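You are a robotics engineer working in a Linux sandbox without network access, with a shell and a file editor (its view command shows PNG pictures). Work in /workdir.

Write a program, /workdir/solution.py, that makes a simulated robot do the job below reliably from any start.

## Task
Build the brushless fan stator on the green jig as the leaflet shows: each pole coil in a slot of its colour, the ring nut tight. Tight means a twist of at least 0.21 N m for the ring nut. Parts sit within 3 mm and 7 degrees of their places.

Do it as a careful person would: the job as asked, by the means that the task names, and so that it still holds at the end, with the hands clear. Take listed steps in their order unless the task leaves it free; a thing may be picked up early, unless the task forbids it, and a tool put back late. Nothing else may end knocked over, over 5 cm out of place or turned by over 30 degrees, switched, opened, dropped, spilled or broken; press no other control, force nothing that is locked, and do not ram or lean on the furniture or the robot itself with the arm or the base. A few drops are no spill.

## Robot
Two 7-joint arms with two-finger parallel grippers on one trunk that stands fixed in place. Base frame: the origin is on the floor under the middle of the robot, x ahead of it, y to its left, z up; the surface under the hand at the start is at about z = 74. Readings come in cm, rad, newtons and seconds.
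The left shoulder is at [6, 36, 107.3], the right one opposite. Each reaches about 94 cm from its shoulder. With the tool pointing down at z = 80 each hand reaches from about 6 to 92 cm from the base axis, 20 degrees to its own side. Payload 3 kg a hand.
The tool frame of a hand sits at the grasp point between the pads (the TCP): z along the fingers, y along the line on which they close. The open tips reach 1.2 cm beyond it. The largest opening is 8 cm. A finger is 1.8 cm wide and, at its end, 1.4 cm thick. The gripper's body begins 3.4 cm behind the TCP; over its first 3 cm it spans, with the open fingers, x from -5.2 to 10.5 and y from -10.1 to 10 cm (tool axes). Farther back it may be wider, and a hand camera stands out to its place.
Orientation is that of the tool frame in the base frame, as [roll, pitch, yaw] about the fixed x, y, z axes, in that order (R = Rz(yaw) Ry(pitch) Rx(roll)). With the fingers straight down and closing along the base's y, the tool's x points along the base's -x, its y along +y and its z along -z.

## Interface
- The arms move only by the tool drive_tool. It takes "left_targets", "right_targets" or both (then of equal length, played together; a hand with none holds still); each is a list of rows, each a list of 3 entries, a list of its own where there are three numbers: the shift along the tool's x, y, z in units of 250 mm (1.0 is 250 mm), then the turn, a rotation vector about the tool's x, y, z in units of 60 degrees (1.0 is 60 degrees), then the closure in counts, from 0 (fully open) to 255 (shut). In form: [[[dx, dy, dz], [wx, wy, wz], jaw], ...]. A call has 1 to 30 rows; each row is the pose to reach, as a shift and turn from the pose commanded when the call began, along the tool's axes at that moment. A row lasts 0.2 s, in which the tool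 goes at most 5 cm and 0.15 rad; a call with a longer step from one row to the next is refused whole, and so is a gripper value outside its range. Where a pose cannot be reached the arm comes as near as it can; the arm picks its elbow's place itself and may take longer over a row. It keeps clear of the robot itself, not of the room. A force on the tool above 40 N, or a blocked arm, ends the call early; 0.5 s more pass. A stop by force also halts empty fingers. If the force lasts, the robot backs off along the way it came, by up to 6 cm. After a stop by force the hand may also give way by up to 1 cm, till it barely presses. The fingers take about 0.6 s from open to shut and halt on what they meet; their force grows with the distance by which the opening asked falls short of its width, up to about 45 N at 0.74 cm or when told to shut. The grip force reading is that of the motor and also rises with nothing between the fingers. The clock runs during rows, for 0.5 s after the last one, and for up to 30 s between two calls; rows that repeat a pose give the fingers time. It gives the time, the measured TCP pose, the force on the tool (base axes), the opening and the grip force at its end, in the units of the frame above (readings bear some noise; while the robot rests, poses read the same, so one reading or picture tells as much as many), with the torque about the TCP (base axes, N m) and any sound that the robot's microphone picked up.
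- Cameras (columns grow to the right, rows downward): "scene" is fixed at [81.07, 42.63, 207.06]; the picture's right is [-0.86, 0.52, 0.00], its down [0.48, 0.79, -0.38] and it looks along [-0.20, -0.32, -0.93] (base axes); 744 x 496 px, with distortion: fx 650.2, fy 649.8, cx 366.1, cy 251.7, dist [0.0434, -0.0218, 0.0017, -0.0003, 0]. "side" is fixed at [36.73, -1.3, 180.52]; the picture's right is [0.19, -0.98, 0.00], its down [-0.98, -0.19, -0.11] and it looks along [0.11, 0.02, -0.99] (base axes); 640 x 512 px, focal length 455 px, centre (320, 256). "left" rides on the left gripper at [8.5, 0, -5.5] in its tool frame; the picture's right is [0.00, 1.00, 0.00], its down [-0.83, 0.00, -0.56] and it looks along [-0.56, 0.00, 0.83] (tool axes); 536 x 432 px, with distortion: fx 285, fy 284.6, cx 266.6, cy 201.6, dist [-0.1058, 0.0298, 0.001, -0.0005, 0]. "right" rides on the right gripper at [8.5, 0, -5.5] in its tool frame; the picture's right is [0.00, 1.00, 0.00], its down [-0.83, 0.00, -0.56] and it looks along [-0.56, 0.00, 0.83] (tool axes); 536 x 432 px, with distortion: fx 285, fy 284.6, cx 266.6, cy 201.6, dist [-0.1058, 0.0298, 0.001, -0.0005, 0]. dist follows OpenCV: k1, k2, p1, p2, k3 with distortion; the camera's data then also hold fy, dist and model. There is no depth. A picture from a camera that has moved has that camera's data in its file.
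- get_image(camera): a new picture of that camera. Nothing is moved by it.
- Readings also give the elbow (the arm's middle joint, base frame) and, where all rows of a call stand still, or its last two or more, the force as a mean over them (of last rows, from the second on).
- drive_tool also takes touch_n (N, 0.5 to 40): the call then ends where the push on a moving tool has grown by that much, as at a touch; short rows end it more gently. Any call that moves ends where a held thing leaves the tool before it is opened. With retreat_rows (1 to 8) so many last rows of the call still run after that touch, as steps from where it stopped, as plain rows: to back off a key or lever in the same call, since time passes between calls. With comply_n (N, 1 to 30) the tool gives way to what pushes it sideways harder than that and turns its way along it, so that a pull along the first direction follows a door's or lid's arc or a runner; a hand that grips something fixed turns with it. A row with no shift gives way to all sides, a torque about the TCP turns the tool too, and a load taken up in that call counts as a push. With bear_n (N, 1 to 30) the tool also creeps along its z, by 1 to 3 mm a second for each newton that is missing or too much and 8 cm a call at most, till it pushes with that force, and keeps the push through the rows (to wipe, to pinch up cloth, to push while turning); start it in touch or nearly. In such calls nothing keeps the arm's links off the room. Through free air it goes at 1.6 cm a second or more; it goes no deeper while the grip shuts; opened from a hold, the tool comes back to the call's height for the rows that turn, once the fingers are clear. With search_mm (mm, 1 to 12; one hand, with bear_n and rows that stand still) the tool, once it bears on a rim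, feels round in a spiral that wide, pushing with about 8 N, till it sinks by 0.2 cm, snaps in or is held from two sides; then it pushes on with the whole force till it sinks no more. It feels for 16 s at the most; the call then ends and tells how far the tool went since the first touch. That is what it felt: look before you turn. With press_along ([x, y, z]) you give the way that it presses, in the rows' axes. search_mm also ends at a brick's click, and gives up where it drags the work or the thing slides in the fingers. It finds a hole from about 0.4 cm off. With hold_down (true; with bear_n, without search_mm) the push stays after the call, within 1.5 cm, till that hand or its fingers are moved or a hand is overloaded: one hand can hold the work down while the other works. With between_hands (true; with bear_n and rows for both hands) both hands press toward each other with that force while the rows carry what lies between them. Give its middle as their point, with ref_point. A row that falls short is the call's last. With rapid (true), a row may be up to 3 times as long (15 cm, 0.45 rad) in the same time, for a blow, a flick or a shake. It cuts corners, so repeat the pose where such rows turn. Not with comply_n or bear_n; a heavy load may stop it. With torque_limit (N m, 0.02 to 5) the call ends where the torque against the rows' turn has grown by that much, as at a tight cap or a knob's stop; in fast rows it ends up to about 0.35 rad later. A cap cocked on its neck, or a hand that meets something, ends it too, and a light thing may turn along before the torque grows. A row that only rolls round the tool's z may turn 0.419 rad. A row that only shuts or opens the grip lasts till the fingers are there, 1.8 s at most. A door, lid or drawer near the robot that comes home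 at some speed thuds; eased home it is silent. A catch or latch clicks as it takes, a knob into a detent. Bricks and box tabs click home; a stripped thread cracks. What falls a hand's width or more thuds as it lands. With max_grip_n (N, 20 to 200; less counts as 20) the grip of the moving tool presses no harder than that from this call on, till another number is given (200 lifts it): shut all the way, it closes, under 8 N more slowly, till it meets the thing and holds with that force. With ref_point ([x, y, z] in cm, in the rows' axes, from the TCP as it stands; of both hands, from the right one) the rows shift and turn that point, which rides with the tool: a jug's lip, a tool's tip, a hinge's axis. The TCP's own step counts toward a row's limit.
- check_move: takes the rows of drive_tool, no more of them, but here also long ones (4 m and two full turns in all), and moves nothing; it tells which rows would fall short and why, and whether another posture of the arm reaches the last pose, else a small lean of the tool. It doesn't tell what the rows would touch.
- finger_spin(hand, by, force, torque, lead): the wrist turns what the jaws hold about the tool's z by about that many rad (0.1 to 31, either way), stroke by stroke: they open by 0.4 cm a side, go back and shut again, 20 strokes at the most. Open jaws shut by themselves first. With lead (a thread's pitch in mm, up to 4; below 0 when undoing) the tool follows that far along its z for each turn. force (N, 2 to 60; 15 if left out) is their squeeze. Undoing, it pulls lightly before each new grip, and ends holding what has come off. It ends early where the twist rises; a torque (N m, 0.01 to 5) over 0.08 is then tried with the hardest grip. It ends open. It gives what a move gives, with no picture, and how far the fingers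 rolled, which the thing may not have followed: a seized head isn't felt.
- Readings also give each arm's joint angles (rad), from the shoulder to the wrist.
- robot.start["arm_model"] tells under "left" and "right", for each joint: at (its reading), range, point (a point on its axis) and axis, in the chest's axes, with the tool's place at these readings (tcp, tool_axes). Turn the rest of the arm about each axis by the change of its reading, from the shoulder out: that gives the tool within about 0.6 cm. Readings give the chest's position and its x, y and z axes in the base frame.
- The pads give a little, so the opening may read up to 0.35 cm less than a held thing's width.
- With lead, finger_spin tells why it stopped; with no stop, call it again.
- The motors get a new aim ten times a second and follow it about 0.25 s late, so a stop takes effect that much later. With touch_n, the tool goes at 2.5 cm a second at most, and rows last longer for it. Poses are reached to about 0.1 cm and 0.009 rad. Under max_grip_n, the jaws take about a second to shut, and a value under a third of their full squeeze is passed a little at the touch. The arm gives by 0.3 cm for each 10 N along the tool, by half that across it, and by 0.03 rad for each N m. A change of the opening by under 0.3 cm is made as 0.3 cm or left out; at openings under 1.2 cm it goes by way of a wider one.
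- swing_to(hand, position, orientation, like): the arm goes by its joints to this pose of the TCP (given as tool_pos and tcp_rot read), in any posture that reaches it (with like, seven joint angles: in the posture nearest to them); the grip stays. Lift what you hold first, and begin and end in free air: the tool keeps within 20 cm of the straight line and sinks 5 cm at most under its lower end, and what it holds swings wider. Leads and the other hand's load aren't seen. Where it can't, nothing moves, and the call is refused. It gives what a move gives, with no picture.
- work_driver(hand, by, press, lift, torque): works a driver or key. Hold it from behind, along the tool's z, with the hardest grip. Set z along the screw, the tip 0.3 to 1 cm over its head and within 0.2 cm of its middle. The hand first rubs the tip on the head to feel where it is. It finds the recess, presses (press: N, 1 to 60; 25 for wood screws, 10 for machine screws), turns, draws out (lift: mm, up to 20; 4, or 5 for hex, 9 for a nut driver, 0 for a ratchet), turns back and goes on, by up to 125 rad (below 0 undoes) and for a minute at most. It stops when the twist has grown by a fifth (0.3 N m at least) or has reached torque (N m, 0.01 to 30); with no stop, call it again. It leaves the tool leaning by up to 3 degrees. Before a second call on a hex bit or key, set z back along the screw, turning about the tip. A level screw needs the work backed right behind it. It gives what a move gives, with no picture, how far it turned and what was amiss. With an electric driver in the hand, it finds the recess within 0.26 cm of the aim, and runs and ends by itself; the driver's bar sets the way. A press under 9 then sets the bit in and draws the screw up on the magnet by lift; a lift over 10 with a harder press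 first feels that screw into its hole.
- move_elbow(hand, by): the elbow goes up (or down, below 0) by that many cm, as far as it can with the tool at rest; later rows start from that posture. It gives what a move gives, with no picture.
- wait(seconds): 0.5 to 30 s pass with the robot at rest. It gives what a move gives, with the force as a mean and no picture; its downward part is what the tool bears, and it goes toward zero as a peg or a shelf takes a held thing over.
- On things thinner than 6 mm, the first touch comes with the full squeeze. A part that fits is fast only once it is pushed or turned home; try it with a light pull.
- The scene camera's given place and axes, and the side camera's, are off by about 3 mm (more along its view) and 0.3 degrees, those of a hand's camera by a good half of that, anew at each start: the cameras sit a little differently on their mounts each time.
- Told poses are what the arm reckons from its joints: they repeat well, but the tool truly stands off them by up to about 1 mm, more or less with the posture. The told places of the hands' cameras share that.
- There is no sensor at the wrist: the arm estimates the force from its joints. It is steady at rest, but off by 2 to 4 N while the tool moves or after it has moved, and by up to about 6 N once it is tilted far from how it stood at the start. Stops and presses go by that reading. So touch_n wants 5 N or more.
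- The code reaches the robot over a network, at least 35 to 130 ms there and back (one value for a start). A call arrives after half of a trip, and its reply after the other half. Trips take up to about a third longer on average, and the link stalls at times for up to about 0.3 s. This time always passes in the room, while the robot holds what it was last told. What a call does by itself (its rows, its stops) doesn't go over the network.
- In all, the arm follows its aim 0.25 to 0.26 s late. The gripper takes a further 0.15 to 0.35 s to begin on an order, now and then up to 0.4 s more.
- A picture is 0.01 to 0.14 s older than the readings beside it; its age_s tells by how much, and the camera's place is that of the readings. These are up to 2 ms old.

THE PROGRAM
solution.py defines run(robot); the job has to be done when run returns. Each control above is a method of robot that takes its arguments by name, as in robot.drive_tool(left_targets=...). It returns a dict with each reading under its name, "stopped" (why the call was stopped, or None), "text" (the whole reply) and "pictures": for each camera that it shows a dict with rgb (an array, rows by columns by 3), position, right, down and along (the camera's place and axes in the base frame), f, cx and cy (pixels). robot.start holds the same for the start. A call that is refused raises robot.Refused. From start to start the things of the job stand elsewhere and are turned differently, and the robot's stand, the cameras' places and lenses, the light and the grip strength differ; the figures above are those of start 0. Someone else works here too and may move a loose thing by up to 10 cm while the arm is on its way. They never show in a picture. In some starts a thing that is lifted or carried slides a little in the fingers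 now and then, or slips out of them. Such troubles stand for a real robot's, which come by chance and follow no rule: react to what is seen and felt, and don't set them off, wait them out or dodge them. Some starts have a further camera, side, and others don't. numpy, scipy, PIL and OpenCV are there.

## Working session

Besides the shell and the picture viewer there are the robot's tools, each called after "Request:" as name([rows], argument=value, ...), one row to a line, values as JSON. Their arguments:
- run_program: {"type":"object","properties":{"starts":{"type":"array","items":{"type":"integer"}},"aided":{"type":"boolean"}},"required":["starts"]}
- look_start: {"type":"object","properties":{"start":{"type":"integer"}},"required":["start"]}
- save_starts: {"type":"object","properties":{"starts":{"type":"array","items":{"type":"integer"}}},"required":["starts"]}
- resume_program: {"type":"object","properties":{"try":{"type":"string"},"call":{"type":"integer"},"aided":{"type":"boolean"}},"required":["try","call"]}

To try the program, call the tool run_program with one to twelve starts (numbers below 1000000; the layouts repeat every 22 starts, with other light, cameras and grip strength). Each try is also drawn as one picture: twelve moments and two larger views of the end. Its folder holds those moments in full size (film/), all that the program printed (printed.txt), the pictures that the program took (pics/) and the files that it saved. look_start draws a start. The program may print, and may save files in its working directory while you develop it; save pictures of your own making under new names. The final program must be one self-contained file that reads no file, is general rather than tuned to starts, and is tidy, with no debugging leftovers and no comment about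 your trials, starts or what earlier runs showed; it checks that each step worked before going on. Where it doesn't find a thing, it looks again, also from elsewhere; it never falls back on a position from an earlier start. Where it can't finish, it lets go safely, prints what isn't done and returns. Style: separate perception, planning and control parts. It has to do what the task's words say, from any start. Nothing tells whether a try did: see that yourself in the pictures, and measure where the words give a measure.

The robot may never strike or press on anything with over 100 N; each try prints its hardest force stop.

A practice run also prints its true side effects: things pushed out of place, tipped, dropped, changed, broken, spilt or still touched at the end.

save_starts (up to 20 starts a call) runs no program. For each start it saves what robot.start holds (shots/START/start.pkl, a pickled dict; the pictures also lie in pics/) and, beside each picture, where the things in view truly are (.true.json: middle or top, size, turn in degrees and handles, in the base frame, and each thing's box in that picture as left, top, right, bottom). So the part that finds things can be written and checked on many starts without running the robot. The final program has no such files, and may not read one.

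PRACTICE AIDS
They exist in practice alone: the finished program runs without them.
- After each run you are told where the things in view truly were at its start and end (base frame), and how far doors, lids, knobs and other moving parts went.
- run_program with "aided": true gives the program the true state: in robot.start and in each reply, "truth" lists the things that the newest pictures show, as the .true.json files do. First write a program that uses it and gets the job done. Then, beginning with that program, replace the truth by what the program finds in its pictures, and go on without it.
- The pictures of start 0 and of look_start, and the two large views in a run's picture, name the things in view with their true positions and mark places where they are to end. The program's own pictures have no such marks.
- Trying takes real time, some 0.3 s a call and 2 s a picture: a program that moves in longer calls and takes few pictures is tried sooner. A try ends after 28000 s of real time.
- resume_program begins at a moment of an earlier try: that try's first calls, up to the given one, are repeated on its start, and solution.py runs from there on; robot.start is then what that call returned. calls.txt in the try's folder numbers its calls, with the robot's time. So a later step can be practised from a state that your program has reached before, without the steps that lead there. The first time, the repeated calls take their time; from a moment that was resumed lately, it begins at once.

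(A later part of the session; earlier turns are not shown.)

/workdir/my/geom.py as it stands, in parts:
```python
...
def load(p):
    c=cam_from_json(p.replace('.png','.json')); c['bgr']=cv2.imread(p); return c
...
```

```bash
cd /workdir; cat runs/006_start0/printed.txt | head -150; ls runs/006_start0/pics | head -100
```

```text
go left [ 45.  50. 108.] -> [ 45.09  49.93 107.98] rot err [-0. -0.  0.] F [-0.3, -0.1, -0.4] gap 7.99 stop None t 2.8 []
go right [50.59 -9.52 92.  ] -> [50.65 -9.46 92.06] rot err [-0.002 -0.002  0.005] F [0.3, 0.4, -0.6] gap 7.99 stop None t 6.0 []
go right [50.59 -9.52 82.  ] -> [50.56 -9.51 82.04] rot err [ 0.002 -0.001 -0.002] F [0.3, -0.7, 0.3] gap 4.9 stop None t 9.9 []
   T stator hub [65.7, 3.0, 80.0] -90.0 0
go right [50.59 -9.52 76.4 ] -> [50.59 -9.52 76.4 ] rot err [ 0.001  0.    -0.002] F [-0.3, -0.4, -1.1] gap 4.9 stop None t 11.2 []
   T stator hub [65.7, 3.0, 80.0] -90.0 0
go right [50.59 -9.52 76.4 ] -> [50.58 -9.52 76.41] rot err [ 0.002 -0.001 -0.002] F [-0.1, -0.4, -1.0] gap 2.67 stop None t 13.1 []
    ['right_tool_pos: [50.58, -9.52, 76.41]', 'right_tcp_rot: [-3.141, -0.002, 0.557]', 'right_wrist_force: [-0.1, -0.4, -1.0]', 'right_mean force: [-0.25, -0.41, -1.01]', 'right_torque: [0.09, -0.01, -0.09]', 'right_finger_gap: 2.67', 'right_finger_force: 45.1', "right joints allow a turn about the tool's z of: [5.934, -1.222]"]
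   T stator hub [65.7, 3.0, 80.0] -90.0 0
go right [50.59 -9.52 90.  ] -> [50.6  -9.54 90.02] rot err [ 0.001  0.    -0.002] F [-0.7, 0.5, -0.7] gap 2.67 stop None t 14.9 []
   T stator hub [65.7, 3.0, 80.0] -90.0 0
go right [65.77  7.32 90.  ] -> [65.81  7.29 90.04] rot err [ 0.002 -0.004  0.002] F [-0.2, 0.3, -0.7] gap 2.67 stop None t 19.3 []
   T red pole coil [65.8, 7.0, 89.1] 90.0 0
   T stator hub [65.7, 3.0, 80.0] -90.0 0
go right [65.77  7.32 85.  ] -> [65.82  7.29 84.98] rot err [ 0.    -0.     0.002] F [0.5, 0.9, -1.3] gap 2.67 stop None t 20.9 []
   T red pole coil [65.8, 7.0, 84.1] 90.0 0
   T stator hub [65.7, 3.0, 80.0] -90.0 0
go right [65.77  7.32 81.7 ] -> [65.81  7.33 81.67] rot err [ 0.    -0.     0.002] F [-0.9, -0.2, -1.4] gap 2.67 stop None t 22.3 []
   T red pole coil [65.8, 7.0, 80.8] 90.0 0
   T stator hub [65.7, 3.0, 80.0] -90.0 0
go right [65.77  7.32 79.5 ] -> [65.8   7.33 79.84] rot err [ 0.    -0.     0.002] F [-0.1, 1.4, 1.4] gap 2.67 stop stopped in row 8 (right hand): the force on the tool changed by as much as was asked; the commanded pose now lies on the row's line, as far along as the tool got t 25.0 []
    ['right_tool_pos: [65.8, 7.33, 79.84]', 'right_tcp_rot: [3.142, 0.0, -1.569]', 'right_wrist_force: [-0.1, 1.4, 1.4]', 'right_torque: [-0.06, 0.03, -0.2]', 'right_finger_gap: 2.67', 'right_finger_force: 45.1', "right joints allow a turn about the tool's z of: [3.316, -2.967]", "stopped in row 8 (right hand): the force on the tool changed by as much as was asked; the commanded pose now lies on the row's line, as far along as the tool got"]
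   T red pole coil [65.8, 7.0, 78.9] 90.0 0
   T stator hub [65.7, 3.0, 80.0] -90.0 0
go right [65.8   7.33 79.84] -> [65.8   7.33 79.83] rot err [0. 0. 0.] F [0.0, 1.3, 1.5] gap 3.16 stop None t 26.6 []
    ['right_tool_pos: [65.8, 7.33, 79.83]', 'right_tcp_rot: [3.142, 0.0, -1.569]', 'right_wrist_force: [0.0, 1.3, 1.5]', 'right_mean force: [0.02, 1.32, 1.47]', 'right_torque: [-0.05, 0.01, -0.21]', 'right_finger_gap: 3.16', 'right_finger_force: 0.1', "right joints allow a turn about the tool's z of: [3.316, -2.967]"]
   T red pole coil [65.8, 7.0, 78.9] 90.0 0
   T stator hub [65.7, 3.0, 80.0] -90.0 0
go right [65.8   7.33 89.84] -> [65.81  7.33 89.81] rot err [0. 0. 0.] F [0.2, 0.2, -0.7] gap 3.16 stop None t 28.2 []
   T red pole coil [65.8, 7.0, 78.9] 90.0 0
   T stator hub [65.7, 3.0, 80.0] -90.0 0
go right [ 60.91 -18.02  92.  ] -> [ 60.89 -17.98  92.  ] rot err [-0.001 -0.001 -0.004] F [0.5, 0.8, -0.4] gap 3.16 stop None t 30.9 []
go right [ 60.91 -18.02  82.  ] -> [ 60.82 -18.06  81.95] rot err [-0.004  0.002 -0.002] F [1.1, 1.2, -0.5] gap 4.87 stop None t 33.9 []
   T red pole coil [65.8, 7.0, 78.9] 90.0 0
   T stator hub [65.7, 3.0, 80.0] -90.0 0
go right [ 60.91 -18.02  76.4 ] -> [ 60.88 -18.03  76.35] rot err [-0.004  0.002 -0.002] F [-0.1, -0.1, -1.3] gap 4.87 stop None t 35.3 []
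   T red pole coil [65.8, 7.0, 78.9] 90.0 0
   T stator hub [65.7, 3.0, 80.0] -90.0 0
go right [ 60.91 -18.02  76.4 ] -> [ 60.88 -18.02  76.37] rot err [-0.004 -0.    -0.002] F [-0.3, 0.0, -1.1] gap 2.66 stop None t 37.2 []
    ['right_tool_pos: [60.88, -18.02, 76.37]', 'right_tcp_rot: [-3.138, 0.0, -3.109]', 'right_wrist_force: [-0.3, 0.0, -1.1]', 'right_mean force: [-0.22, -0.08, -1.17]', 'right_torque: [0.04, -0.19, 0.1]', 'right_finger_gap: 2.66', 'right_finger_force: 45.3', "right joints allow a turn about the tool's z of: [2.443, -4.538]"]
   T red pole coil [65.8, 7.0, 78.9] 90.0 0
   T stator hub [65.7, 3.0, 80.0] -90.0 0
go right [ 60.91 -18.02  90.  ] -> [ 60.81 -17.98  89.38] rot err [-0.004 -0.    -0.002] F [-0.5, 1.6, 0.2] gap 0.0 stop stopped in row 4 (right hand): the held thing left the tool; the commanded pose is now the measured one t 38.8 []
   T red pole coil [65.8, 7.0, 78.9] 90.0 0
   T stator hub [65.7, 3.0, 80.0] -90.0 0
go right [69.55  5.14 90.  ] -> [69.53  5.13 90.  ] rot err [ 0.002  0.004 -0.   ] F [-0.9, 0.9, -0.1] gap 0.0 stop None t 41.2 []
   T red pole coil [65.8, 7.0, 78.9] 90.0 0
   T stator hub [65.7, 3.0, 80.0] -90.0 0
go right [69.55  5.14 85.  ] -> [69.52  5.19 85.01] rot err [ 0.003  0.003 -0.   ] F [1.0, 1.1, 0.3] gap 0.0 stop None t 42.8 []
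   T red pole coil [65.8, 7.0, 78.9] 90.0 0
   T stator hub [65.7, 3.0, 80.0] -90.0 0
go right [69.55  5.14 81.7 ] -> [69.49  5.17 81.7 ] rot err [ 0.003  0.003 -0.   ] F [0.3, 0.3, 1.0] gap 0.0 stop None t 44.5 []
   T red pole coil [65.8, 7.0, 78.9] 90.0 0
   T stator hub [65.7, 3.0, 80.0] -90.0 0
go right [69.55  5.14 79.5 ] -> [69.53  5.2  79.51] rot err [ 0.003  0.003 -0.   ] F [0.8, 0.0, -0.8] gap 0.0 stop None t 46.9 []
    ['right_tool_pos: [69.53, 5.2, 79.51]', 'right_tcp_rot: [3.138, -0.001, -2.618]', 'right_wrist_force: [0.8, 0.0, -0.8]', 'right_torque: [0.1, 0.12, -0.09]', 'right_finger_gap: 0.0', 'right_finger_force: 31.0', "right joints allow a turn about the tool's z of: [2.269, -4.014]"]
   T red pole coil [65.8, 7.0, 78.9] 90.0 0
   T stator hub [65.7, 3.0, 80.0] -90.0 0
go right [69.55  5.14 79.5 ] -> [69.52  5.19 79.48] rot err [ 0.003  0.003 -0.   ] F [0.6, 0.2, -1.0] gap 3.09 stop None t 48.6 []
    ['right_tool_pos: [69.52, 5.19, 79.48]', 'right_tcp_rot: [3.138, -0.001, -2.618]', 'right_wrist_force: [0.6, 0.2, -1.0]', 'right_mean force: [0.65, 0.05, -1.02]', 'right_torque: [0.04, 0.12, -0.09]', 'right_finger_gap: 3.09', 'right_finger_force: 0.0', "right joints allow a turn about the tool's z of: [2.269, -4.014]"]
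   T red pole coil [65.7, 7.1, 78.9] 91.0 0
   T stator hub [65.7, 3.0, 80.0] -90.0 0
go right [69.55  5.14 89.5 ] -> [69.51  5.2  89.55] rot err [ 0.003  0.003 -0.   ] F [-1.5, -0.2, -0.8] gap 3.09 stop None t 50.2 []
   T red pole coil [65.7, 7.1, 78.9] 91.0 0
   T stator hub [65.7, 3.0, 80.0] -90.0 0
go right [ 41.13 -18.33  92.  ] -> [ 41.15 -18.38  91.96] rot err [0.004 0.    0.004] F [1.9, 0.5, 0.6] gap 4.9 stop None t 52.8 []
go right [ 41.13 -18.33  82.  ] -> [ 41.11 -18.33  82.03] rot err [0.001 0.004 0.006] F [0.1, 1.0, 1.1] gap 4.9 stop None t 54.4 []
   T red pole coil [65.7, 7.1, 78.9] 91.0 0
   T stator hub [65.7, 3.0, 80.0] -90.0 0
go right [ 41.13 -18.33  75.8 ] -> [ 41.1  -18.31  75.84] rot err [0.001 0.004 0.006] F [-0.4, 1.0, 0.6] gap 4.9 stop None t 55.8 []
   T red pole coil [65.7, 7.1, 78.9] 91.0 0
   T stator hub [65.7, 3.0, 80.0] -90.0 0
go right [ 41.13 -18.33  75.8 ] -> [ 41.09 -18.31  75.83] rot err [-0.001  0.003 -0.002] F [0.1, 0.6, 0.6] gap 2.49 stop None t 57.7 []
    ['right_tool_pos: [41.09, -18.31, 75.83]', 'right_tcp_rot: [-3.141, -0.003, 3.14]', 'right_wrist_force: [0.1, 0.6, 0.6]', 'right_mean force: [0.07, 0.67, 0.55]', 'right_torque: [-0.02, 0.01, -0.12]', 'right_finger_gap: 2.49', 'right_finger_force: 44.9', "right joints allow a turn about the tool's z of: [2.443, -5.061]"]
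   T red pole coil [65.7, 7.1, 78.9] 91.0 0
   T stator hub [65.7, 3.0, 80.0] -90.0 0
go right [ 41.13 -18.33  90.  ] -> [ 41.12 -18.35  90.04] rot err [-0.001  0.003 -0.002] F [0.9, 0.7, -0.8] gap 2.49 stop None t 59.5 []
   T red pole coil [65.7, 7.1, 78.9] 91.0 0
   T stator hub [65.7, 3.0, 80.0] -90.0 0
go right [65.77  2.96 90.  ] -> [65.75  2.97 89.98] rot err [-0.001  0.003 -0.002] F [1.5, 0.1, -0.3] gap 2.49 stop None t 62.3 []
   T red pole coil [65.7, 7.1, 78.9] 91.0 0
   T clamp disc [65.7, 2.9, 88.8] -161.0 0
   T stator hub [65.7, 3.0, 80.0] -90.0 0
go right [65.77  2.96 87.3 ] -> [65.78  3.02 87.28] rot err [-0.001  0.003 -0.001] F [-0.6, 0.4, -1.2] gap 2.49 stop None t 63.6 []
   T red pole coil [65.7, 7.1, 78.9] 91.0 0
   T clamp disc [65.7, 3.0, 86.1] -161.0 0
   T stator hub [65.7, 3.0, 80.0] -90.0 0
go right [65.77  2.96 81.  ] -> [65.76  2.96 81.81] rot err [-0.001  0.003 -0.001] F [0.5, 1.3, 0.1] gap 2.49 stop stopped in row 22 (right hand): the force on the tool changed by as much as was asked; the commanded pose now lies on the row's line, as far along as the tool got t 68.8 []
    ['right_tool_pos: [65.76, 2.96, 81.81]', 'right_tcp_rot: [-3.141, -0.003, 3.141]', 'right_wrist_force: [0.5, 1.3, 0.1]', 'right_torque: [-0.05, -0.07, -0.23]', 'right_finger_gap: 2.49', 'right_finger_force: 44.7', "right joints allow a turn about the tool's z of: [1.92, -4.712]", "stopped in row 22 (right hand): the force on the tool changed by as much as was asked; the commanded pose now lies on the row's line, as far along as the tool got"]
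   T red pole coil [65.7, 7.1, 78.9] 91.0 0
   T clamp disc [65.7, 2.9, 80.6] -161.0 0
   T stator hub [65.7, 3.0, 80.0] -90.0 0
go right [65.76  2.96 81.81] -> [65.76  2.97 81.81] rot err [0. 0. 0.] F [0.3, 1.4, 0.1] gap 3.58 stop None t 70.6 []
    ['right_tool_pos: [65.76, 2.97, 81.81]', 'right_tcp_rot: [-3.141, -0.003, 3.141]', 'right_wrist_force: [0.3, 1.4, 0.1]', 'right_mean force: [0.31, 1.36, 0.16]', 'right_torque: [-0.04, -0.08, -0.23]', 'right_finger_gap: 3.58', 'right_finger_force: 0.0', "right joints allow a turn about the tool's z of: [1.92, -4.712]"]
   T red pole coil [65.7, 7.1, 78.9] 91.0 0
   T clamp disc [65.7, 2.9, 80.3] -161.0 0
   T stator hub [65.7, 3.0, 80.0] -90.0 0
go right [65.77  2.96 90.  ] -> [65.75  2.98 90.01] rot err [0. 0. 0.] F [-0.9, -0.6, -1.2] gap 3.58 stop None t 72.0 []
   T red pole coil [65.7, 7.1, 78.9] 91.0 0
   T clamp disc [65.7, 2.9, 80.3] -161.0 0
   T stator hub [65.7, 3.0, 80.0] -90.0 0
go right [58.17 14.6  92.  ] -> [58.17 14.55 91.97] rot err [-0.001 -0.005  0.003] F [1.0, -1.0, 0.0] gap 4.89 stop None t 74.4 []
go right [58.17 14.6  82.  ] -> [58.11 14.64 81.93] rot err [-0.001 -0.004  0.   ] F [-0.9, 0.4, -1.1] gap 4.89 stop None t 76.0 []
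   T red pole coil [65.7, 7.1, 78.9] 91.0 0
   T clamp disc [65.7, 2.9, 80.3] -161.0 0
   T stator hub [65.7, 3.0, 80.0] -90.0 0
SHORT
go right [58.17 14.6  75.45] -> [58.3  14.76 75.84] rot err [-0.011 -0.025  0.001] F [1.1, 1.5, 7.2] gap 4.89 stop None t 77.4 []
   T red pole coil [65.7, 7.0, 78.9] 90.0 2
   T clamp disc [65.7, 3.0, 80.4] -161.0 1
   T stator hub [65.7, 3.0, 80.0] -90.0 0
go right [58.17 14.6  75.45] -> [58.27 14.66 75.83] rot err [-0.002 -0.005  0.004] F [0.5, 1.6, 12.5] gap 2.38 stop None t 79.0 []
    ['right_tool_pos: [58.27, 14.66, 75.83]', 'right_tcp_rot: [-3.11, 0.004, -2.089]', 'right_wrist_force: [0.5, 1.6, 12.5]', 'right_torque: [-0.52, -0.51, 0.15]', 'right_finger_gap: 2.38', 'right_finger_force: 44.6', "right joints allow a turn about the tool's z of: [2.618, -3.84]"]
   T red pole coil [65.7, 7.0, 78.9] 90.0 1
   T clamp disc [65.7, 2.9, 80.3] -161.0 1
   T stator hub [65.7, 3.0, 80.0] -90.0 0
SHORT
go right [58.17 14.6  90.  ] -> [58.31 14.28 89.57] rot err [ 0.008  0.02  -0.003] F [-1.2, 0.8, -0.8] gap 2.38 stop None t 80.8 []
   T red pole coil [65.6, 7.1, 78.9] 92.0 0
   T clamp disc [65.7, 2.9, 80.3] -160.0 0
   T stator hub [65.7, 3.0, 80.0] -90.0 0
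go right [65.77  2.96 90.  ] -> [65.84  3.   89.94] rot err [0. 0. 0.] F [0.8, 1.1, -0.4] gap 2.38 stop None t 82.8 []
   T red pole coil [65.6, 7.1, 78.9] 92.0 0
   T clamp disc [65.7, 2.9, 80.3] -160.0 0
   T nylon spacer [65.7, 2.8, 88.7] 25.0 1
   T stator hub [65.7, 3.0, 80.0] -90.0 0
go right [65.77  2.96 86.95] -> [65.82  3.   86.87] rot err [0. 0. 0.] F [-0.3, 0.5, -0.6] gap 2.38 stop None t 84.2 []
   T red pole coil [65.6, 7.1, 78.9] 92.0 0
   T clamp disc [65.7, 2.9, 80.3] -160.0 0
   T nylon spacer [65.7, 2.8, 85.7] 25.0 1
   T stator hub [65.7, 3.0, 80.0] -90.0 0
go right [65.77  2.96 82.  ] -> [65.81  3.08 82.86] rot err [0. 0. 0.] F [-0.9, 2.5, -0.4] gap 2.38 stop stopped in row 17 (right hand): the force on the tool changed by as much as was asked; the commanded pose now lies on the row's line, as far along as the tool got t 88.3 []
    ['right_tool_pos: [65.81, 3.08, 82.86]', 'right_tcp_rot: [-3.136, 0.0, -2.096]', 'right_wrist_force: [-0.9, 2.5, -0.4]', 'right_torque: [-0.04, -0.19, -0.01]', 'right_finger_gap: 2.38', 'right_finger_force: 44.8', "right joints allow a turn about the tool's z of: [2.967, -3.491]", "stopped in row 17 (right hand): the force on the tool changed by as much as was asked; the commanded pose now lies on the row's line, as far along as the tool got"]
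   T red pole coil [65.6, 7.1, 78.9] 92.0 0
   T clamp disc [65.7, 2.9, 80.3] -160.0 0
   T nylon spacer [65.7, 2.9, 81.6] 25.0 1
   T stator hub [65.7, 3.0, 80.0] -90.0 0
go right [65.81  3.08 82.86] -> [65.8   3.09 82.86] rot err [0. 0. 0.] F [-0.9, 1.8, -0.9] gap 3.58 stop None t 90.1 []
    ['right_tool_pos: [65.8, 3.09, 82.86]', 'right_tcp_rot: [-3.136, 0.0, -2.096]', 'right_wrist_force: [-0.9, 1.8, -0.9]', 'right_mean force: [-0.91, 1.93, -0.78]', 'right_torque: [-0.02, -0.17, -0.02]', 'right_finger_gap: 3.58', 'right_finger_force: 0.0', "right joints allow a turn about the tool's z of: [2.967, -3.491]"]
   T red pole coil [65.6, 7.1, 78.9] 92.0 0
   T clamp disc [65.7, 2.9, 80.3] -160.0 0
   T nylon spacer [65.7, 2.9, 81.6] 25.0 0
   T stator hub [65.7, 3.0, 80.0] -90.0 0
go right [65.77  2.96 90.  ] -> [65.81  2.85 89.91] rot err [0. 0. 0.] F [-1.1, 1.5, 0.7] gap 3.58 stop None t 91.5 []
   T red pole coil [65.6, 7.1, 78.9] 92.0 0
   T clamp disc [65.7, 2.9, 80.3] -160.0 0
   T nylon spacer [65.7, 2.9, 81.6] 25.0 0
   T stator hub [65.7, 3.0, 80.0] -90.0 0
go right [73.8  -8.65 92.  ] -> [73.82 -8.68 91.93] rot err [0.007 0.004 0.007] F [-1.0, 0.8, -1.2] gap 4.89 stop None t 93.0 []
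go right [73.8  -8.65 82.  ] -> [73.82 -8.65 81.88] rot err [ 0.002  0.004 -0.   ] F [0.8, 0.7, -0.2] gap 4.89 stop None t 94.7 []
000_left.json
000_left.png
000_right.json
000_right.png
000_scene.json
000_scene.png
000_side.json
000_side.png
005_right.json
005_right.png
008_right.json
008_right.png
010_right.json
010_right.png
012_right.json
012_right.png
015_right.json
015_right.png
017_right.json
017_right.png
019_right.json
019_right.png
022_right.json
022_right.png
024_right.json
024_right.png
026_right.json
026_right.png
030_right.json
030_right.png
032_right.json
032_right.png
035_right.json
035_right.png
037_right.json
037_right.png
039_right.json
039_right.png
042_right.json
042_right.png
044_right.json
044_right.png
046_right.json
046_right.png
049_right.json
049_right.png
051_right.json
051_right.png
055_right.json
055_right.png
057_right.json
057_right.png
059_right.json
059_right.png
062_right.json
062_right.png
064_right.json
064_right.png
066_right.json
066_right.png
069_right.json
069_right.png
071_right.json
071_right.png
073_right.json
073_right.png
077_right.json
077_right.png
079_right.json
079_right.png
081_right.json
081_right.png
084_right.json
084_right.png
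086_right.json
086_right.png
088_right.json
088_right.png
091_right.json
091_right.png
093_right.json
093_right.png
095_right.json
095_right.png
099_right.json
099_right.png
101_right.json
101_right.png
103_right.json
103_right.png
105_right.json
105_right.png
108_right.json
108_right.png
110_right.json
110_right.png
112_right.json
112_right.png
115_right.json
115_right.png
```

View /workdir/start0/pics/000_scene.png

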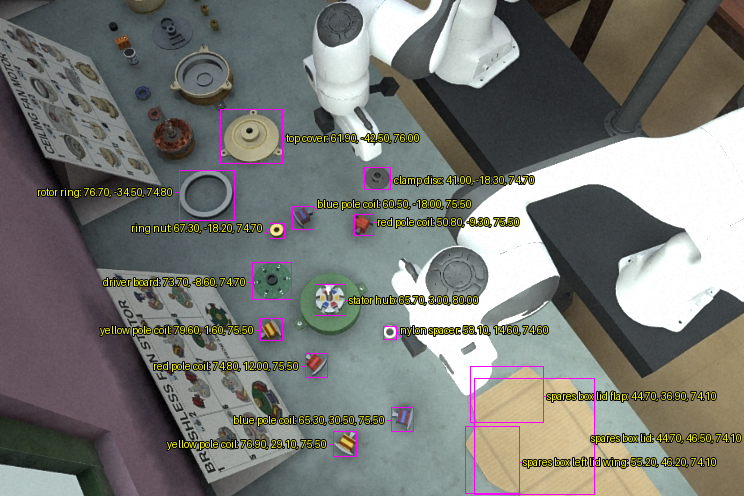

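```bash
cd /workdir; cat my/mont.py; python3 -c "
import pickle
L=pickle.load(open('my/layouts.pkl','rb'))
print(type(L), len(L))
k=list(L.keys())[0] if isinstance(L,dict) else 0
print(L[k])
"; cat shots/0/pics/000_scene.true.json | head -60; cat runs/006_start0/pics/005_right.json
```

```text
import sys,cv2,numpy as np
def mont(ims,cols,out,scale=1,labels=None):
    ims=[cv2.resize(i,None,fx=scale,fy=scale,interpolation=cv2.INTER_CUBIC) if scale!=1 else i.copy() for i in ims]
    h=max(i.shape[0] for i in ims); w=max(i.shape[1] for i in ims)
    rows=(len(ims)+cols-1)//cols
    M=np.zeros((rows*h,cols*w,3),np.uint8)
    for k,i in enumerate(ims):
        if labels: cv2.putText(i,str(labels[k]),(3,13),0,0.45,(0,0,0),3); cv2.putText(i,str(labels[k]),(3,13),0,0.45,(0,255,255),1)
        M[k//cols*h:k//cols*h+i.shape[0],k%cols*w:k%cols*w+i.shape[1]]=i
    cv2.imwrite(out,M)
if __name__=='__main__':
    out,cols,scale=sys.argv[1],int(sys.argv[2]),float(sys.argv[3])
    fs=sys.argv[4:]
    mont([cv2.imread(f) for f in fs],cols,out,scale,[f.split('/')[-1] for f in fs])
<class 'dict'> 22
{('red pole coil', (74.8, 12.0, 75.5)): {'name': 'red pole coil', 'centre': [74.8, 12.0, 75.5], 'size': [4.0, 4.6, 3.0], 'yaw': 108.0, 'tilt': 0, 'foot_top_z': [74.0, 77.0], 'box': [287, 128, 305, 148]}, ('yellow pole coil', (76.9, 29.1, 75.5)): {'name': 'yellow pole coil', 'centre': [76.9, 29.1, 75.5], 'size': [4.0, 4.6, 3.0], 'yaw': 28.0, 'tilt': 0, 'foot_top_z': [74.0, 77.0], 'box': [220, 106, 236, 121]}, ('blue pole coil', (65.3, 30.5, 75.5)): {'name': 'blue pole coil', 'centre': [65.3, 30.5, 75.5], 'size': [4.0, 4.6, 3.0], 'yaw': 133.0, 'tilt': 0, 'foot_top_z': [74.0, 77.0], 'box': [205, 153, 221, 173]}, ('red pole coil', (50.8, -9.3, 75.5)): {'name': 'red pole coil', 'centre': [50.8, -9.3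, 75.5], 'size': [4.0, 4.6, 3.0], 'yaw': -148.0, 'tilt': 0, 'foot_top_z': [74.0, 77.0], 'box': [358, 243, 377, 262]}, ('yellow pole coil', (79.6, 1.6, 75.5)): {'name': 'yellow pole coil', 'centre': [79.6, 1.6, 75.5], 'size': [4.0, 4.6, 3.0], 'yaw': -179.0, 'tilt': 0, 'foot_top_z': [74.0, 77.0], 'box': [332, 117, 351, 136]}, ('blue pole coil', (60.5, -18.0, 75.5)): {'name': 'blue pole coil', 'centre': [60.5, -18.0, 75.5], 'size': [4.0, 4.6, 3.0], 'yaw': 2.0, 'tilt': 0, 'foot_top_z': [74.0, 77.0], 'box': [400, 210, 421, 223]}, ('clamp disc', (41.0, -18.3, 74.7)): {'name': 'clamp disc', 'centre': [41.0, -18.3, 74.7], 'size': [5.8, 5.8, 1.4], 'yaw': -161.0, 'tilt': 0, 'foot_top_z': [74.0, 75.4]}, ('nylon spacer', (58.1, 14.6, 74.6)): {'name': 'nylon spacer', 'centre': [58.1, 14.6, 74.6], 'size': [2.6, 2.5, 1.2], 'yaw': 26.0, 'tilt': 0, 'foot_top_z': [74.0, 75.2], 'box': [266, 197, 278, 209]}, ('driver board', (73.7, -8.6, 74.7)): {'name': 'driver board', 'centre': [73.7, -8.6, 74.7], 'size': [8.4, 8.4, 1.4], 'yaw': -143.0, 'tilt': 0, 'foot_top_z': [74.0, 75.4], 'box': [362, 143, 397, 177]}, ('ring nut', (67.3, -18.2, 74.7)): {'name': 'ring nut', 'centre': [67.3, -18.2, 74.7], 'size': [3.0, 2.9, 1.5], 'yaw': 89.0, 'tilt': 0, 'foot_top_z': [74.0, 75.5], 'box': [408, 185, 421, 198]}, ('stator hub', (65.7, 3.0, 80.0)): {'name': 'stator hub', 'centre': [65.7, 3.0, 80.0], 'size': [6.1, 6.1, 10.4], 'yaw': -90.0, 'tilt': 0, 'foot_top_z': [74.8, 85.2], 'box': [236, 257, 267, 289]}, ('top cover', (61.9, -42.5, 76.0)): {'name': 'top cover', 'centre': [61.9, -42.5, 76.0], 'size': [14.6, 14.8, 4.0], 'yaw': -90.0, 'tilt': 0, 'foot_top_z': [74.0, 78.0], 'box': [509, 203, 540, 263]}, ('spares box lid flap', (44.7, 36.9, 74.1)): {'name': 'spares box lid flap', 'centre': [44.7, 36.9, 74.1], 'handles':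 [[44.7, 35.7, 74.1]], 'moves': 'turns', 'axis': [-1.0, 0.0, 0.0], 'pivot': [44.7, 38.9, 74.1], 'now': 0.0, 'shut_open': [90.0, 0.0], 'box': [152, 209, 183, 273]}, ('spares box left lid wing', (55.2, 46.2, 74.1)): {'name': 'spares box left lid wing', 'centre': [55.2, 46.2, 74.1], 'handles': [[56.6, 45.1, 74.1]], 'moves': 'turns', 'axis': [0.0, -1.0, 0.0], 'pivot': [53.4, 46.5, 74.1], 'now': 0.0, 'shut_open': [90.0, 0.0]}, ('spares box lid', (44.7, 46.5, 74.1)): {'name': 'spares box lid', 'centre': [44.7, 46.5, 74.1], 'moves': 'turns', 'axis': [-1.0, 0.0, 0.0], 'pivot': [44.7, 54.2, 74.1], 'now': 0.0, 'shut_open': [90.0, 0.0], 'box': [102, 191, 164, 275]}, ('rotor ring', (76.7, -34.5, 74.8)): {'name': 'rotor ring', 'centre': [76.7, -34.5, 74.8], 'size': [12.0, 12.0, 1.6], 'yaw': -90.0, 'tilt': 0, 'foot_top_z': [74.0, 75.6], 'box': [462, 142, 515, 192]}}
{"time_s": 0.0, "things": [{"name": "red pole coil", "centre": [74.8, 12.0, 75.5], "size": [4.0, 4.6, 3.0], "yaw": 108.0, "tilt": 0, "foot_top_z": [74.0, 77.0], "box": [305, 353, 327, 377]}, {"name": "yellow pole coil", "centre": [76.9, 29.1, 75.5], "size": [4.0, 4.6, 3.0], "yaw": 28.0, "tilt": 0, "foot_top_z": [74.0, 77.0], "box": [333, 431, 356, 456]}, {"name": "blue pole coil", "centre": [65.3, 30.5, 75.5], "size": [4.0, 4.6, 3.0], "yaw": 133.0, "tilt": 0, "foot_top_z": [74.0, 77.0], "box": [391, 407, 413, 431]}, {"name": "red pole coil", "centre": [50.8, -9.3, 75.5], "size": [4.0, 4.6, 3.0], "yaw": -148.0, "tilt": 0, "foot_top_z": [74.0, 77.0], "box": [354, 214, 373, 235]}, {"name": "yellow pole coil", "centre": [79.6, 1.6, 75.5], "size": [4.0, 4.6, 3.0], "yaw": -179.0, "tilt": 0, "foot_top_z": [74.0, 77.0], "box": [260, 318, 282, 340]}, {"name": "blue pole coil", "centre": [60.5, -18.0, 75.5], "size": [4.0, 4.6, 3.0],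 "yaw": 2.0, "tilt": 0, "foot_top_z": [74.0, 77.0], "box": [292, 206, 313, 229]}, {"name": "clamp disc", "centre": [41.0, -18.3, 74.7], "size": [5.8, 5.8, 1.4], "yaw": -161.0, "tilt": 0, "foot_top_z": [74.0, 75.4], "box": [364, 167, 390, 189]}, {"name": "nylon spacer", "centre": [58.1, 14.6, 74.6], "size": [2.6, 2.5, 1.2], "yaw": 26.0, "tilt": 0, "foot_top_z": [74.0, 75.2], "box": [383, 326, 396, 339]}, {"name": "driver board", "centre": [73.7, -8.6, 74.7], "size": [8.4, 8.4, 1.4], "yaw": -143.0, "tilt": 0, "foot_top_z": [74.0, 75.4], "box": [252, 262, 291, 299]}, {"name": "ring nut", "centre": [67.3, -18.2, 74.7], "size": [3.0, 2.9, 1.5], "yaw": 89.0, "tilt": 0, "foot_top_z": [74.0, 75.5], "box": [269, 223, 284, 238]}, {"name": "stator hub", "centre": [65.7, 3.0, 80.0], "size": [6.1, 6.1, 10.4], "yaw": -90.0, "tilt": 0, "foot_top_z": [74.8, 85.2], "box": [315, 284, 345, 315]}, {"name": "top cover", "centre": [61.9, -42.5, 76.0], "size": [14.6, 14.8, 4.0], "yaw": -90.0, "tilt": 0, "foot_top_z": [74.0, 78.0], "box": [220, 109, 282, 163]}, {"name": "spares box lid flap", "centre": [44.7, 36.9, 74.1], "handles": [[44.7, 35.7, 74.1]], "moves": "turns", "axis": [-1.0, 0.0, 0.0], "pivot": [44.7, 38.9, 74.1], "now": 0.0, "shut_open": [90.0, 0.0], "box": [470, 366, 543, 422]}, {"name": "spares box left lid wing", "centre": [55.2, 46.2, 74.1], "handles": [[56.6, 45.1, 74.1]], "moves": "turns", "axis": [0.0, -1.0, 0.0], "pivot": [53.4, 46.5, 74.1], "now": 0.0, "shut_open": [90.0, 0.0], "box": [465, 426, 519, 493]}, {"name": "spares box lid", "centre": [44.7, 46.5, 74.1], "moves": "turns", "axis": [-1.0, 0.0, 0.0], "pivot": [44.7, 54.2, 74.1], "now": 0.0, "shut_open": [90.0, 0.0], "box": [474, 378, 594, 494]}, {"name": "rotor ring", "centre": [76.7, -34.5, 74.8], "size": [12.0, 12.0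, 1.6], "yaw": -90.0, "tilt": 0, "foot_top_z": [74.0, 75.6], "box": [179, 170, 234, 220]}]}{"position": [57.83, -5.08, 87.55], "right": [0.5285, -0.849, -0.0002], "down": [-0.7025, -0.4374, 0.5615], "along": [-0.4768, -0.2966, -0.8274], "f": 285.0, "cx": 266.6, "cy": 201.6, "fy": 284.6, "dist": [-0.1058, 0.0298, 0.001, -0.0005, 0], "model": "radial", "age_s": 0.117}
```

```bash
cd /workdir; python3 my/mont.py my/a.png 3 1.0 runs/006_start0/pics/005_right.png runs/006_start0/pics/008_right.png runs/006_start0/pics/012_right.png runs/006_start0/pics/015_right.png runs/006_start0/pics/017_right.png runs/006_start0/pics/026_right.png
```

```text
(no output)
```

View /workdir/my/a.png

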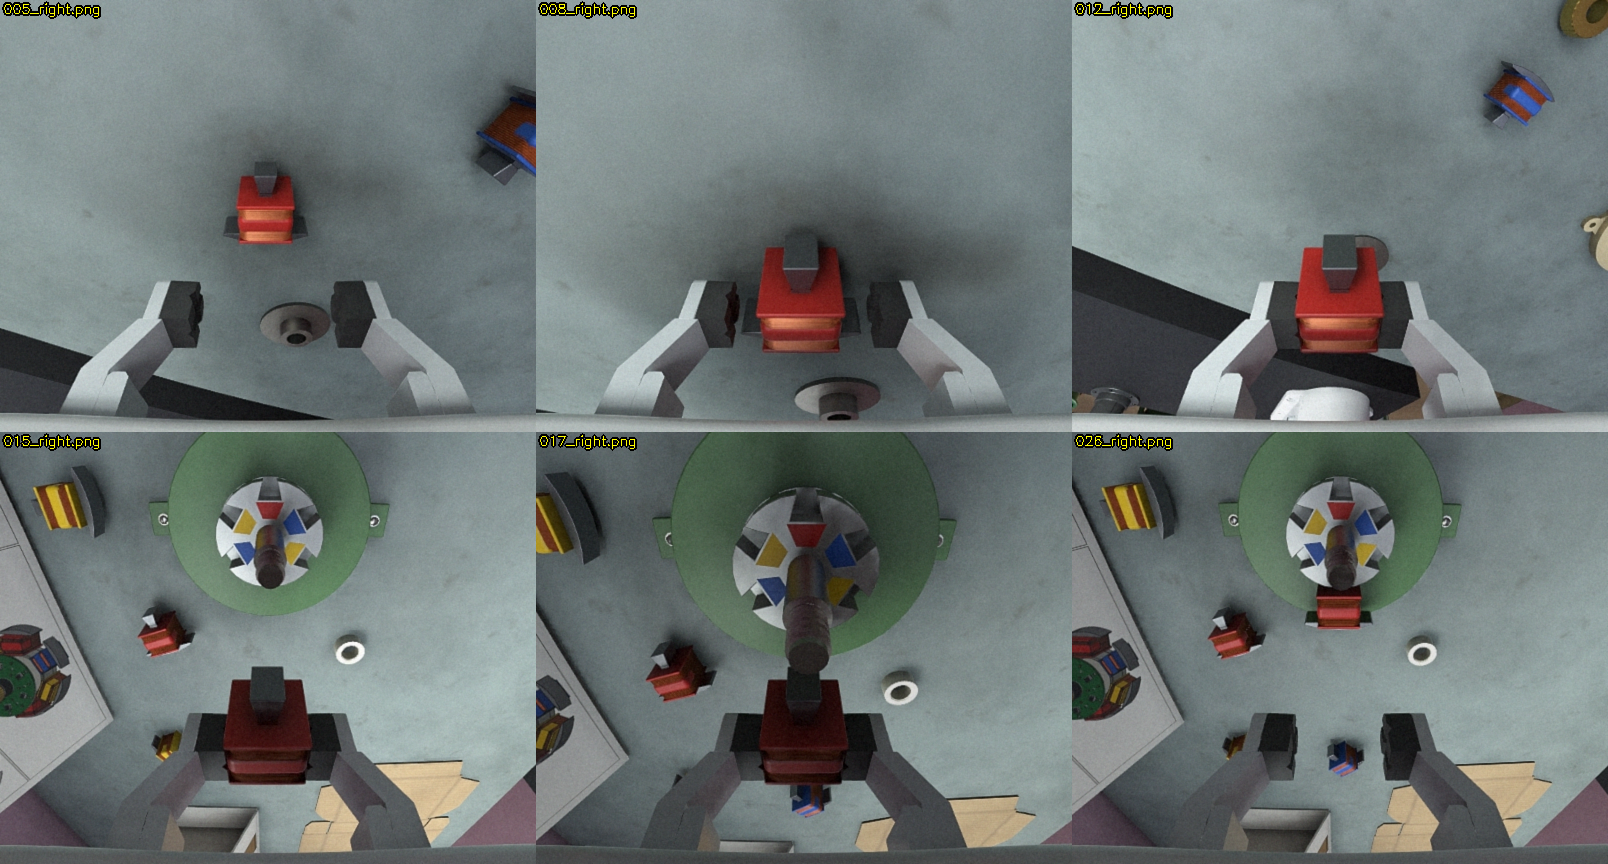

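```bash
cd /workdir; python3 -c "
import pickle,numpy as np
s=pickle.load(open('shots/0/start.pkl','rb'))
print(s.keys())
m=s['arm_model']
print(m.keys())
for side in ('left','right'):
  print(side, [k for k in m[side]])
  for k,v in m[side].items():
    if isinstance(v,list) and isinstance(v[0],dict):
      for j in v: print('  ',j)
    else: print('  ',k,v)
for i in range(0,30,3):
  s=pickle.load(open(f'shots/{i}/start.pkl','rb')); print(i,s['chest position'],s['chest axes'],s['left_tool_pos'],s['right_tool_pos'],s['left_tcp_rot'], list(s['pictures']))
"; ls runs/004_start0/pics | grep png; ls runs/006_start0; cat runs/006_start0/calls.txt | tail -20
```

```text
dict_keys(['stopped', 'text', 't', 'left_tool_pos', 'left_tcp_rot', 'left_wrist_force', 'left_torque', 'left_finger_gap', 'left_finger_force', 'left_joint angles', 'left_elbow', 'right_tool_pos', 'right_tcp_rot', 'right_wrist_force', 'right_torque', 'right_finger_gap', 'right_finger_force', 'right_joint angles', 'right_elbow', 'chest position', 'chest axes', 'pictures', 'arm_model'])
dict_keys(['left', 'right'])
left ['at', 'range', 'point', 'axis', 'slides', 'tcp', 'tool_axes']
   at [0.13317, -0.04974, 0.04625, 2.05827, 0.00262, 1.13272, 0.17802]
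   range [[-2.86234, 2.86234], [-1.72788, 1.72788], [-2.86234, 2.86234], [0.10472, 3.03687], [-2.86234, 2.86234], [-0.57596, 3.12414], [-3.64774, 2.07694]]
   point [[6.0, 36.0, 0.0], [6.0, 36.0, 0.0], [4.44, 36.21, 31.56], [12.55, 34.74, 31.97], [50.21, 27.93, 23.17], [50.21, 27.93, 23.17], [58.88, 26.37, 12.47]]
   axis [[0.0, 0.0, -1.0], [0.1328, 0.9911, 0.0], [0.0493, -0.0066, -0.9988], [0.1784, 0.984, 0.0023], [-0.8914, 0.1606, 0.4239], [0.1773, 0.9842, 0.0], [-0.0004, 0.0001, 1.0]]
   slides [False, False, False, False, False, False, False]
   tcp [58.88, 26.37, 2.47]
   tool_axes [[-1.0, 0.0002, -0.0004], [0.0002, 1.0, -0.0001], [0.0004, -0.0001, -1.0]]
right ['at', 'range', 'point', 'axis', 'slides', 'tcp', 'tool_axes']
   at [0.32027, -0.16965, 0.09739, 2.35759, 0.02059, 0.95295, 0.40561]
   range [[-2.86234, 2.86234], [-1.72788, 1.72788], [-2.86234, 2.86234], [0.10472, 3.03687], [-2.86234, 2.86234], [-0.57596, 3.12414], [-3.64774, 2.07694]]
   point [[6.0, -36.0, 0.0], [6.0, -36.0, 0.0], [0.93, -37.68, 31.15], [8.36, -34.37, 32.53], [41.47, -20.02, 17.01], [41.47, -20.02, 17.01], [49.56, -16.56, 6.31]]
   axis [[0.0, 0.0, 1.0], [-0.3148, 0.9492, 0.0], [-0.1603, -0.0532, 0.9856], [-0.4042, 0.9145, -0.0164], [0.7494, 0.3208, -0.5793], [-0.3933, 0.9194, 0.0004], [-0.0001, 0.0004, -1.0]]
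   slides [False, False, False, False, False, False, False]
   tcp [49.55, -16.55, -3.69]
   tool_axes [[-1.0, 0.0014, 0.0001], [0.0014, 1.0, 0.0004], [-0.0001, 0.0004, -1.0]]
0 [-0.01, -0.01, 107.3] [[1.0, 0.0, 0.0], [0.0, 1.0, 0.0], [0.0, 0.0, 1.0]] [58.87, 26.36, 109.77] [49.53, -16.55, 103.6] [3.142, 0.0, 3.142] ['scene', 'right', 'left', 'side']
3 [0.01, -0.01, 107.31] [[1.0, 0.0, 0.0], [0.0, 1.0, 0.0], [0.0, 0.0, 1.0]] [58.08, 21.65, 107.81] [55.83, -28.99, 112.36] [-3.141, -0.002, 3.14] ['scene', 'right', 'left', 'side']
6 [-0.02, 0.01, 107.3] [[1.0, 0.0, 0.0], [0.0, 1.0, 0.0], [0.0, 0.0, 1.0]] [66.41, 14.66, 110.45] [49.65, -35.11, 107.8] [-3.141, 0.0, 3.141] ['scene', 'right', 'left', 'side']
9 [0.01, 0.01, 107.29] [[1.0, -0.0002, 0.0], [0.0002, 1.0, 0.0], [0.0, 0.0, 1.0]] [57.98, 19.41, 107.26] [60.06, -33.0, 112.69] [-3.14, -0.002, -3.136] ['scene', 'right', 'left', 'side']
12 [-0.0, 0.01, 107.29] [[1.0, 0.0, 0.0], [0.0, 1.0, 0.0], [0.0, 0.0, 1.0]] [65.59, 19.26, 112.36] [45.47, -26.26, 105.98] [3.141, 0.0, 3.142] ['scene', 'right', 'left', 'side']
15 [0.01, 0.01, 107.3] [[1.0, -0.0002, 0.0], [0.0002, 1.0, 0.0], [0.0, 0.0, 1.0]] [53.96, 23.57, 106.18] [60.99, -19.58, 109.99] [-3.141, 0.0, 3.142] ['scene', 'right', 'left', 'side']
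18 [-0.01, 0.0, 107.3] [[1.0, -0.0002, 0.0], [0.0002, 1.0, 0.0], [0.0, 0.0, 1.0]] [59.97, 18.27, 108.25] [51.66, -24.71, 106.15] [-3.142, 0.0, -3.142] ['scene', 'right', 'left', 'side']
21 [0.0, 0.01, 107.29] [[1.0, 0.0, 0.0], [0.0, 1.0, 0.0], [0.0, 0.0, 1.0]] [58.82, 26.19, 111.98] [48.19, -19.65, 106.17] [3.141, 0.0, -3.142] ['scene', 'right', 'left', 'side']
24 [-0.01, -0.01, 107.3] [[1.0, 0.0, 0.0], [0.0, 1.0, 0.0], [0.0, 0.0, 1.0]] [60.17, 11.33, 104.19] [46.76, -40.18, 111.53] [3.141, 0.0, 3.141] ['scene', 'right', 'left', 'side']
27 [0.02, -0.02, 107.31] [[1.0, 0.0, 0.0], [0.0, 1.0, 0.0], [0.0, 0.0, 1.0]] [58.62, 20.57, 110.34] [52.54, -26.52, 103.72] [-3.142, 0.0, -3.141] ['scene', 'right', 'left', 'side']
000_left.png
000_right.png
000_scene.png
000_side.png
003_right.png
006_right.png
008_right.png
010_right.png
013_right.png
018_right.png
021_right.png
023_right.png
025_right.png
029_right.png
034_right.png
038_right.png
042_right.png
044_right.png
046_right.png
049_right.png
051_right.png
053_right.png
056_right.png
061_right.png
065_right.png
069_right.png
071_right.png
076_right.png
calls.txt
film
film.png
pics
printed.txt
solution.py
106 116.2 s drive_tool
107 116.3 s get_image
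108 117.7 s drive_tool
109 117.8 s get_image
110 119.9 s drive_tool
111 120.0 s get_image
112 121.2 s drive_tool
113 121.4 s get_image
114 123.1 s drive_tool
115 123.2 s get_image
116 125.3 s finger_spin
117 125.5 s get_image
118 127.6 s finger_spin
119 127.7 s get_image
120 129.9 s finger_spin
121 130.0 s get_image
122 132.2 s finger_spin
123 132.3 s get_image
124 133.5 s drive_tool
125 133.7 s get_image
```

```bash
cd /workdir; python3 my/mont.py my/a.png 4 0.75 $(ls runs/004_start0/pics/*_{right,left}.png | grep -v 000_ | sort)
```

```text
(no output)
```

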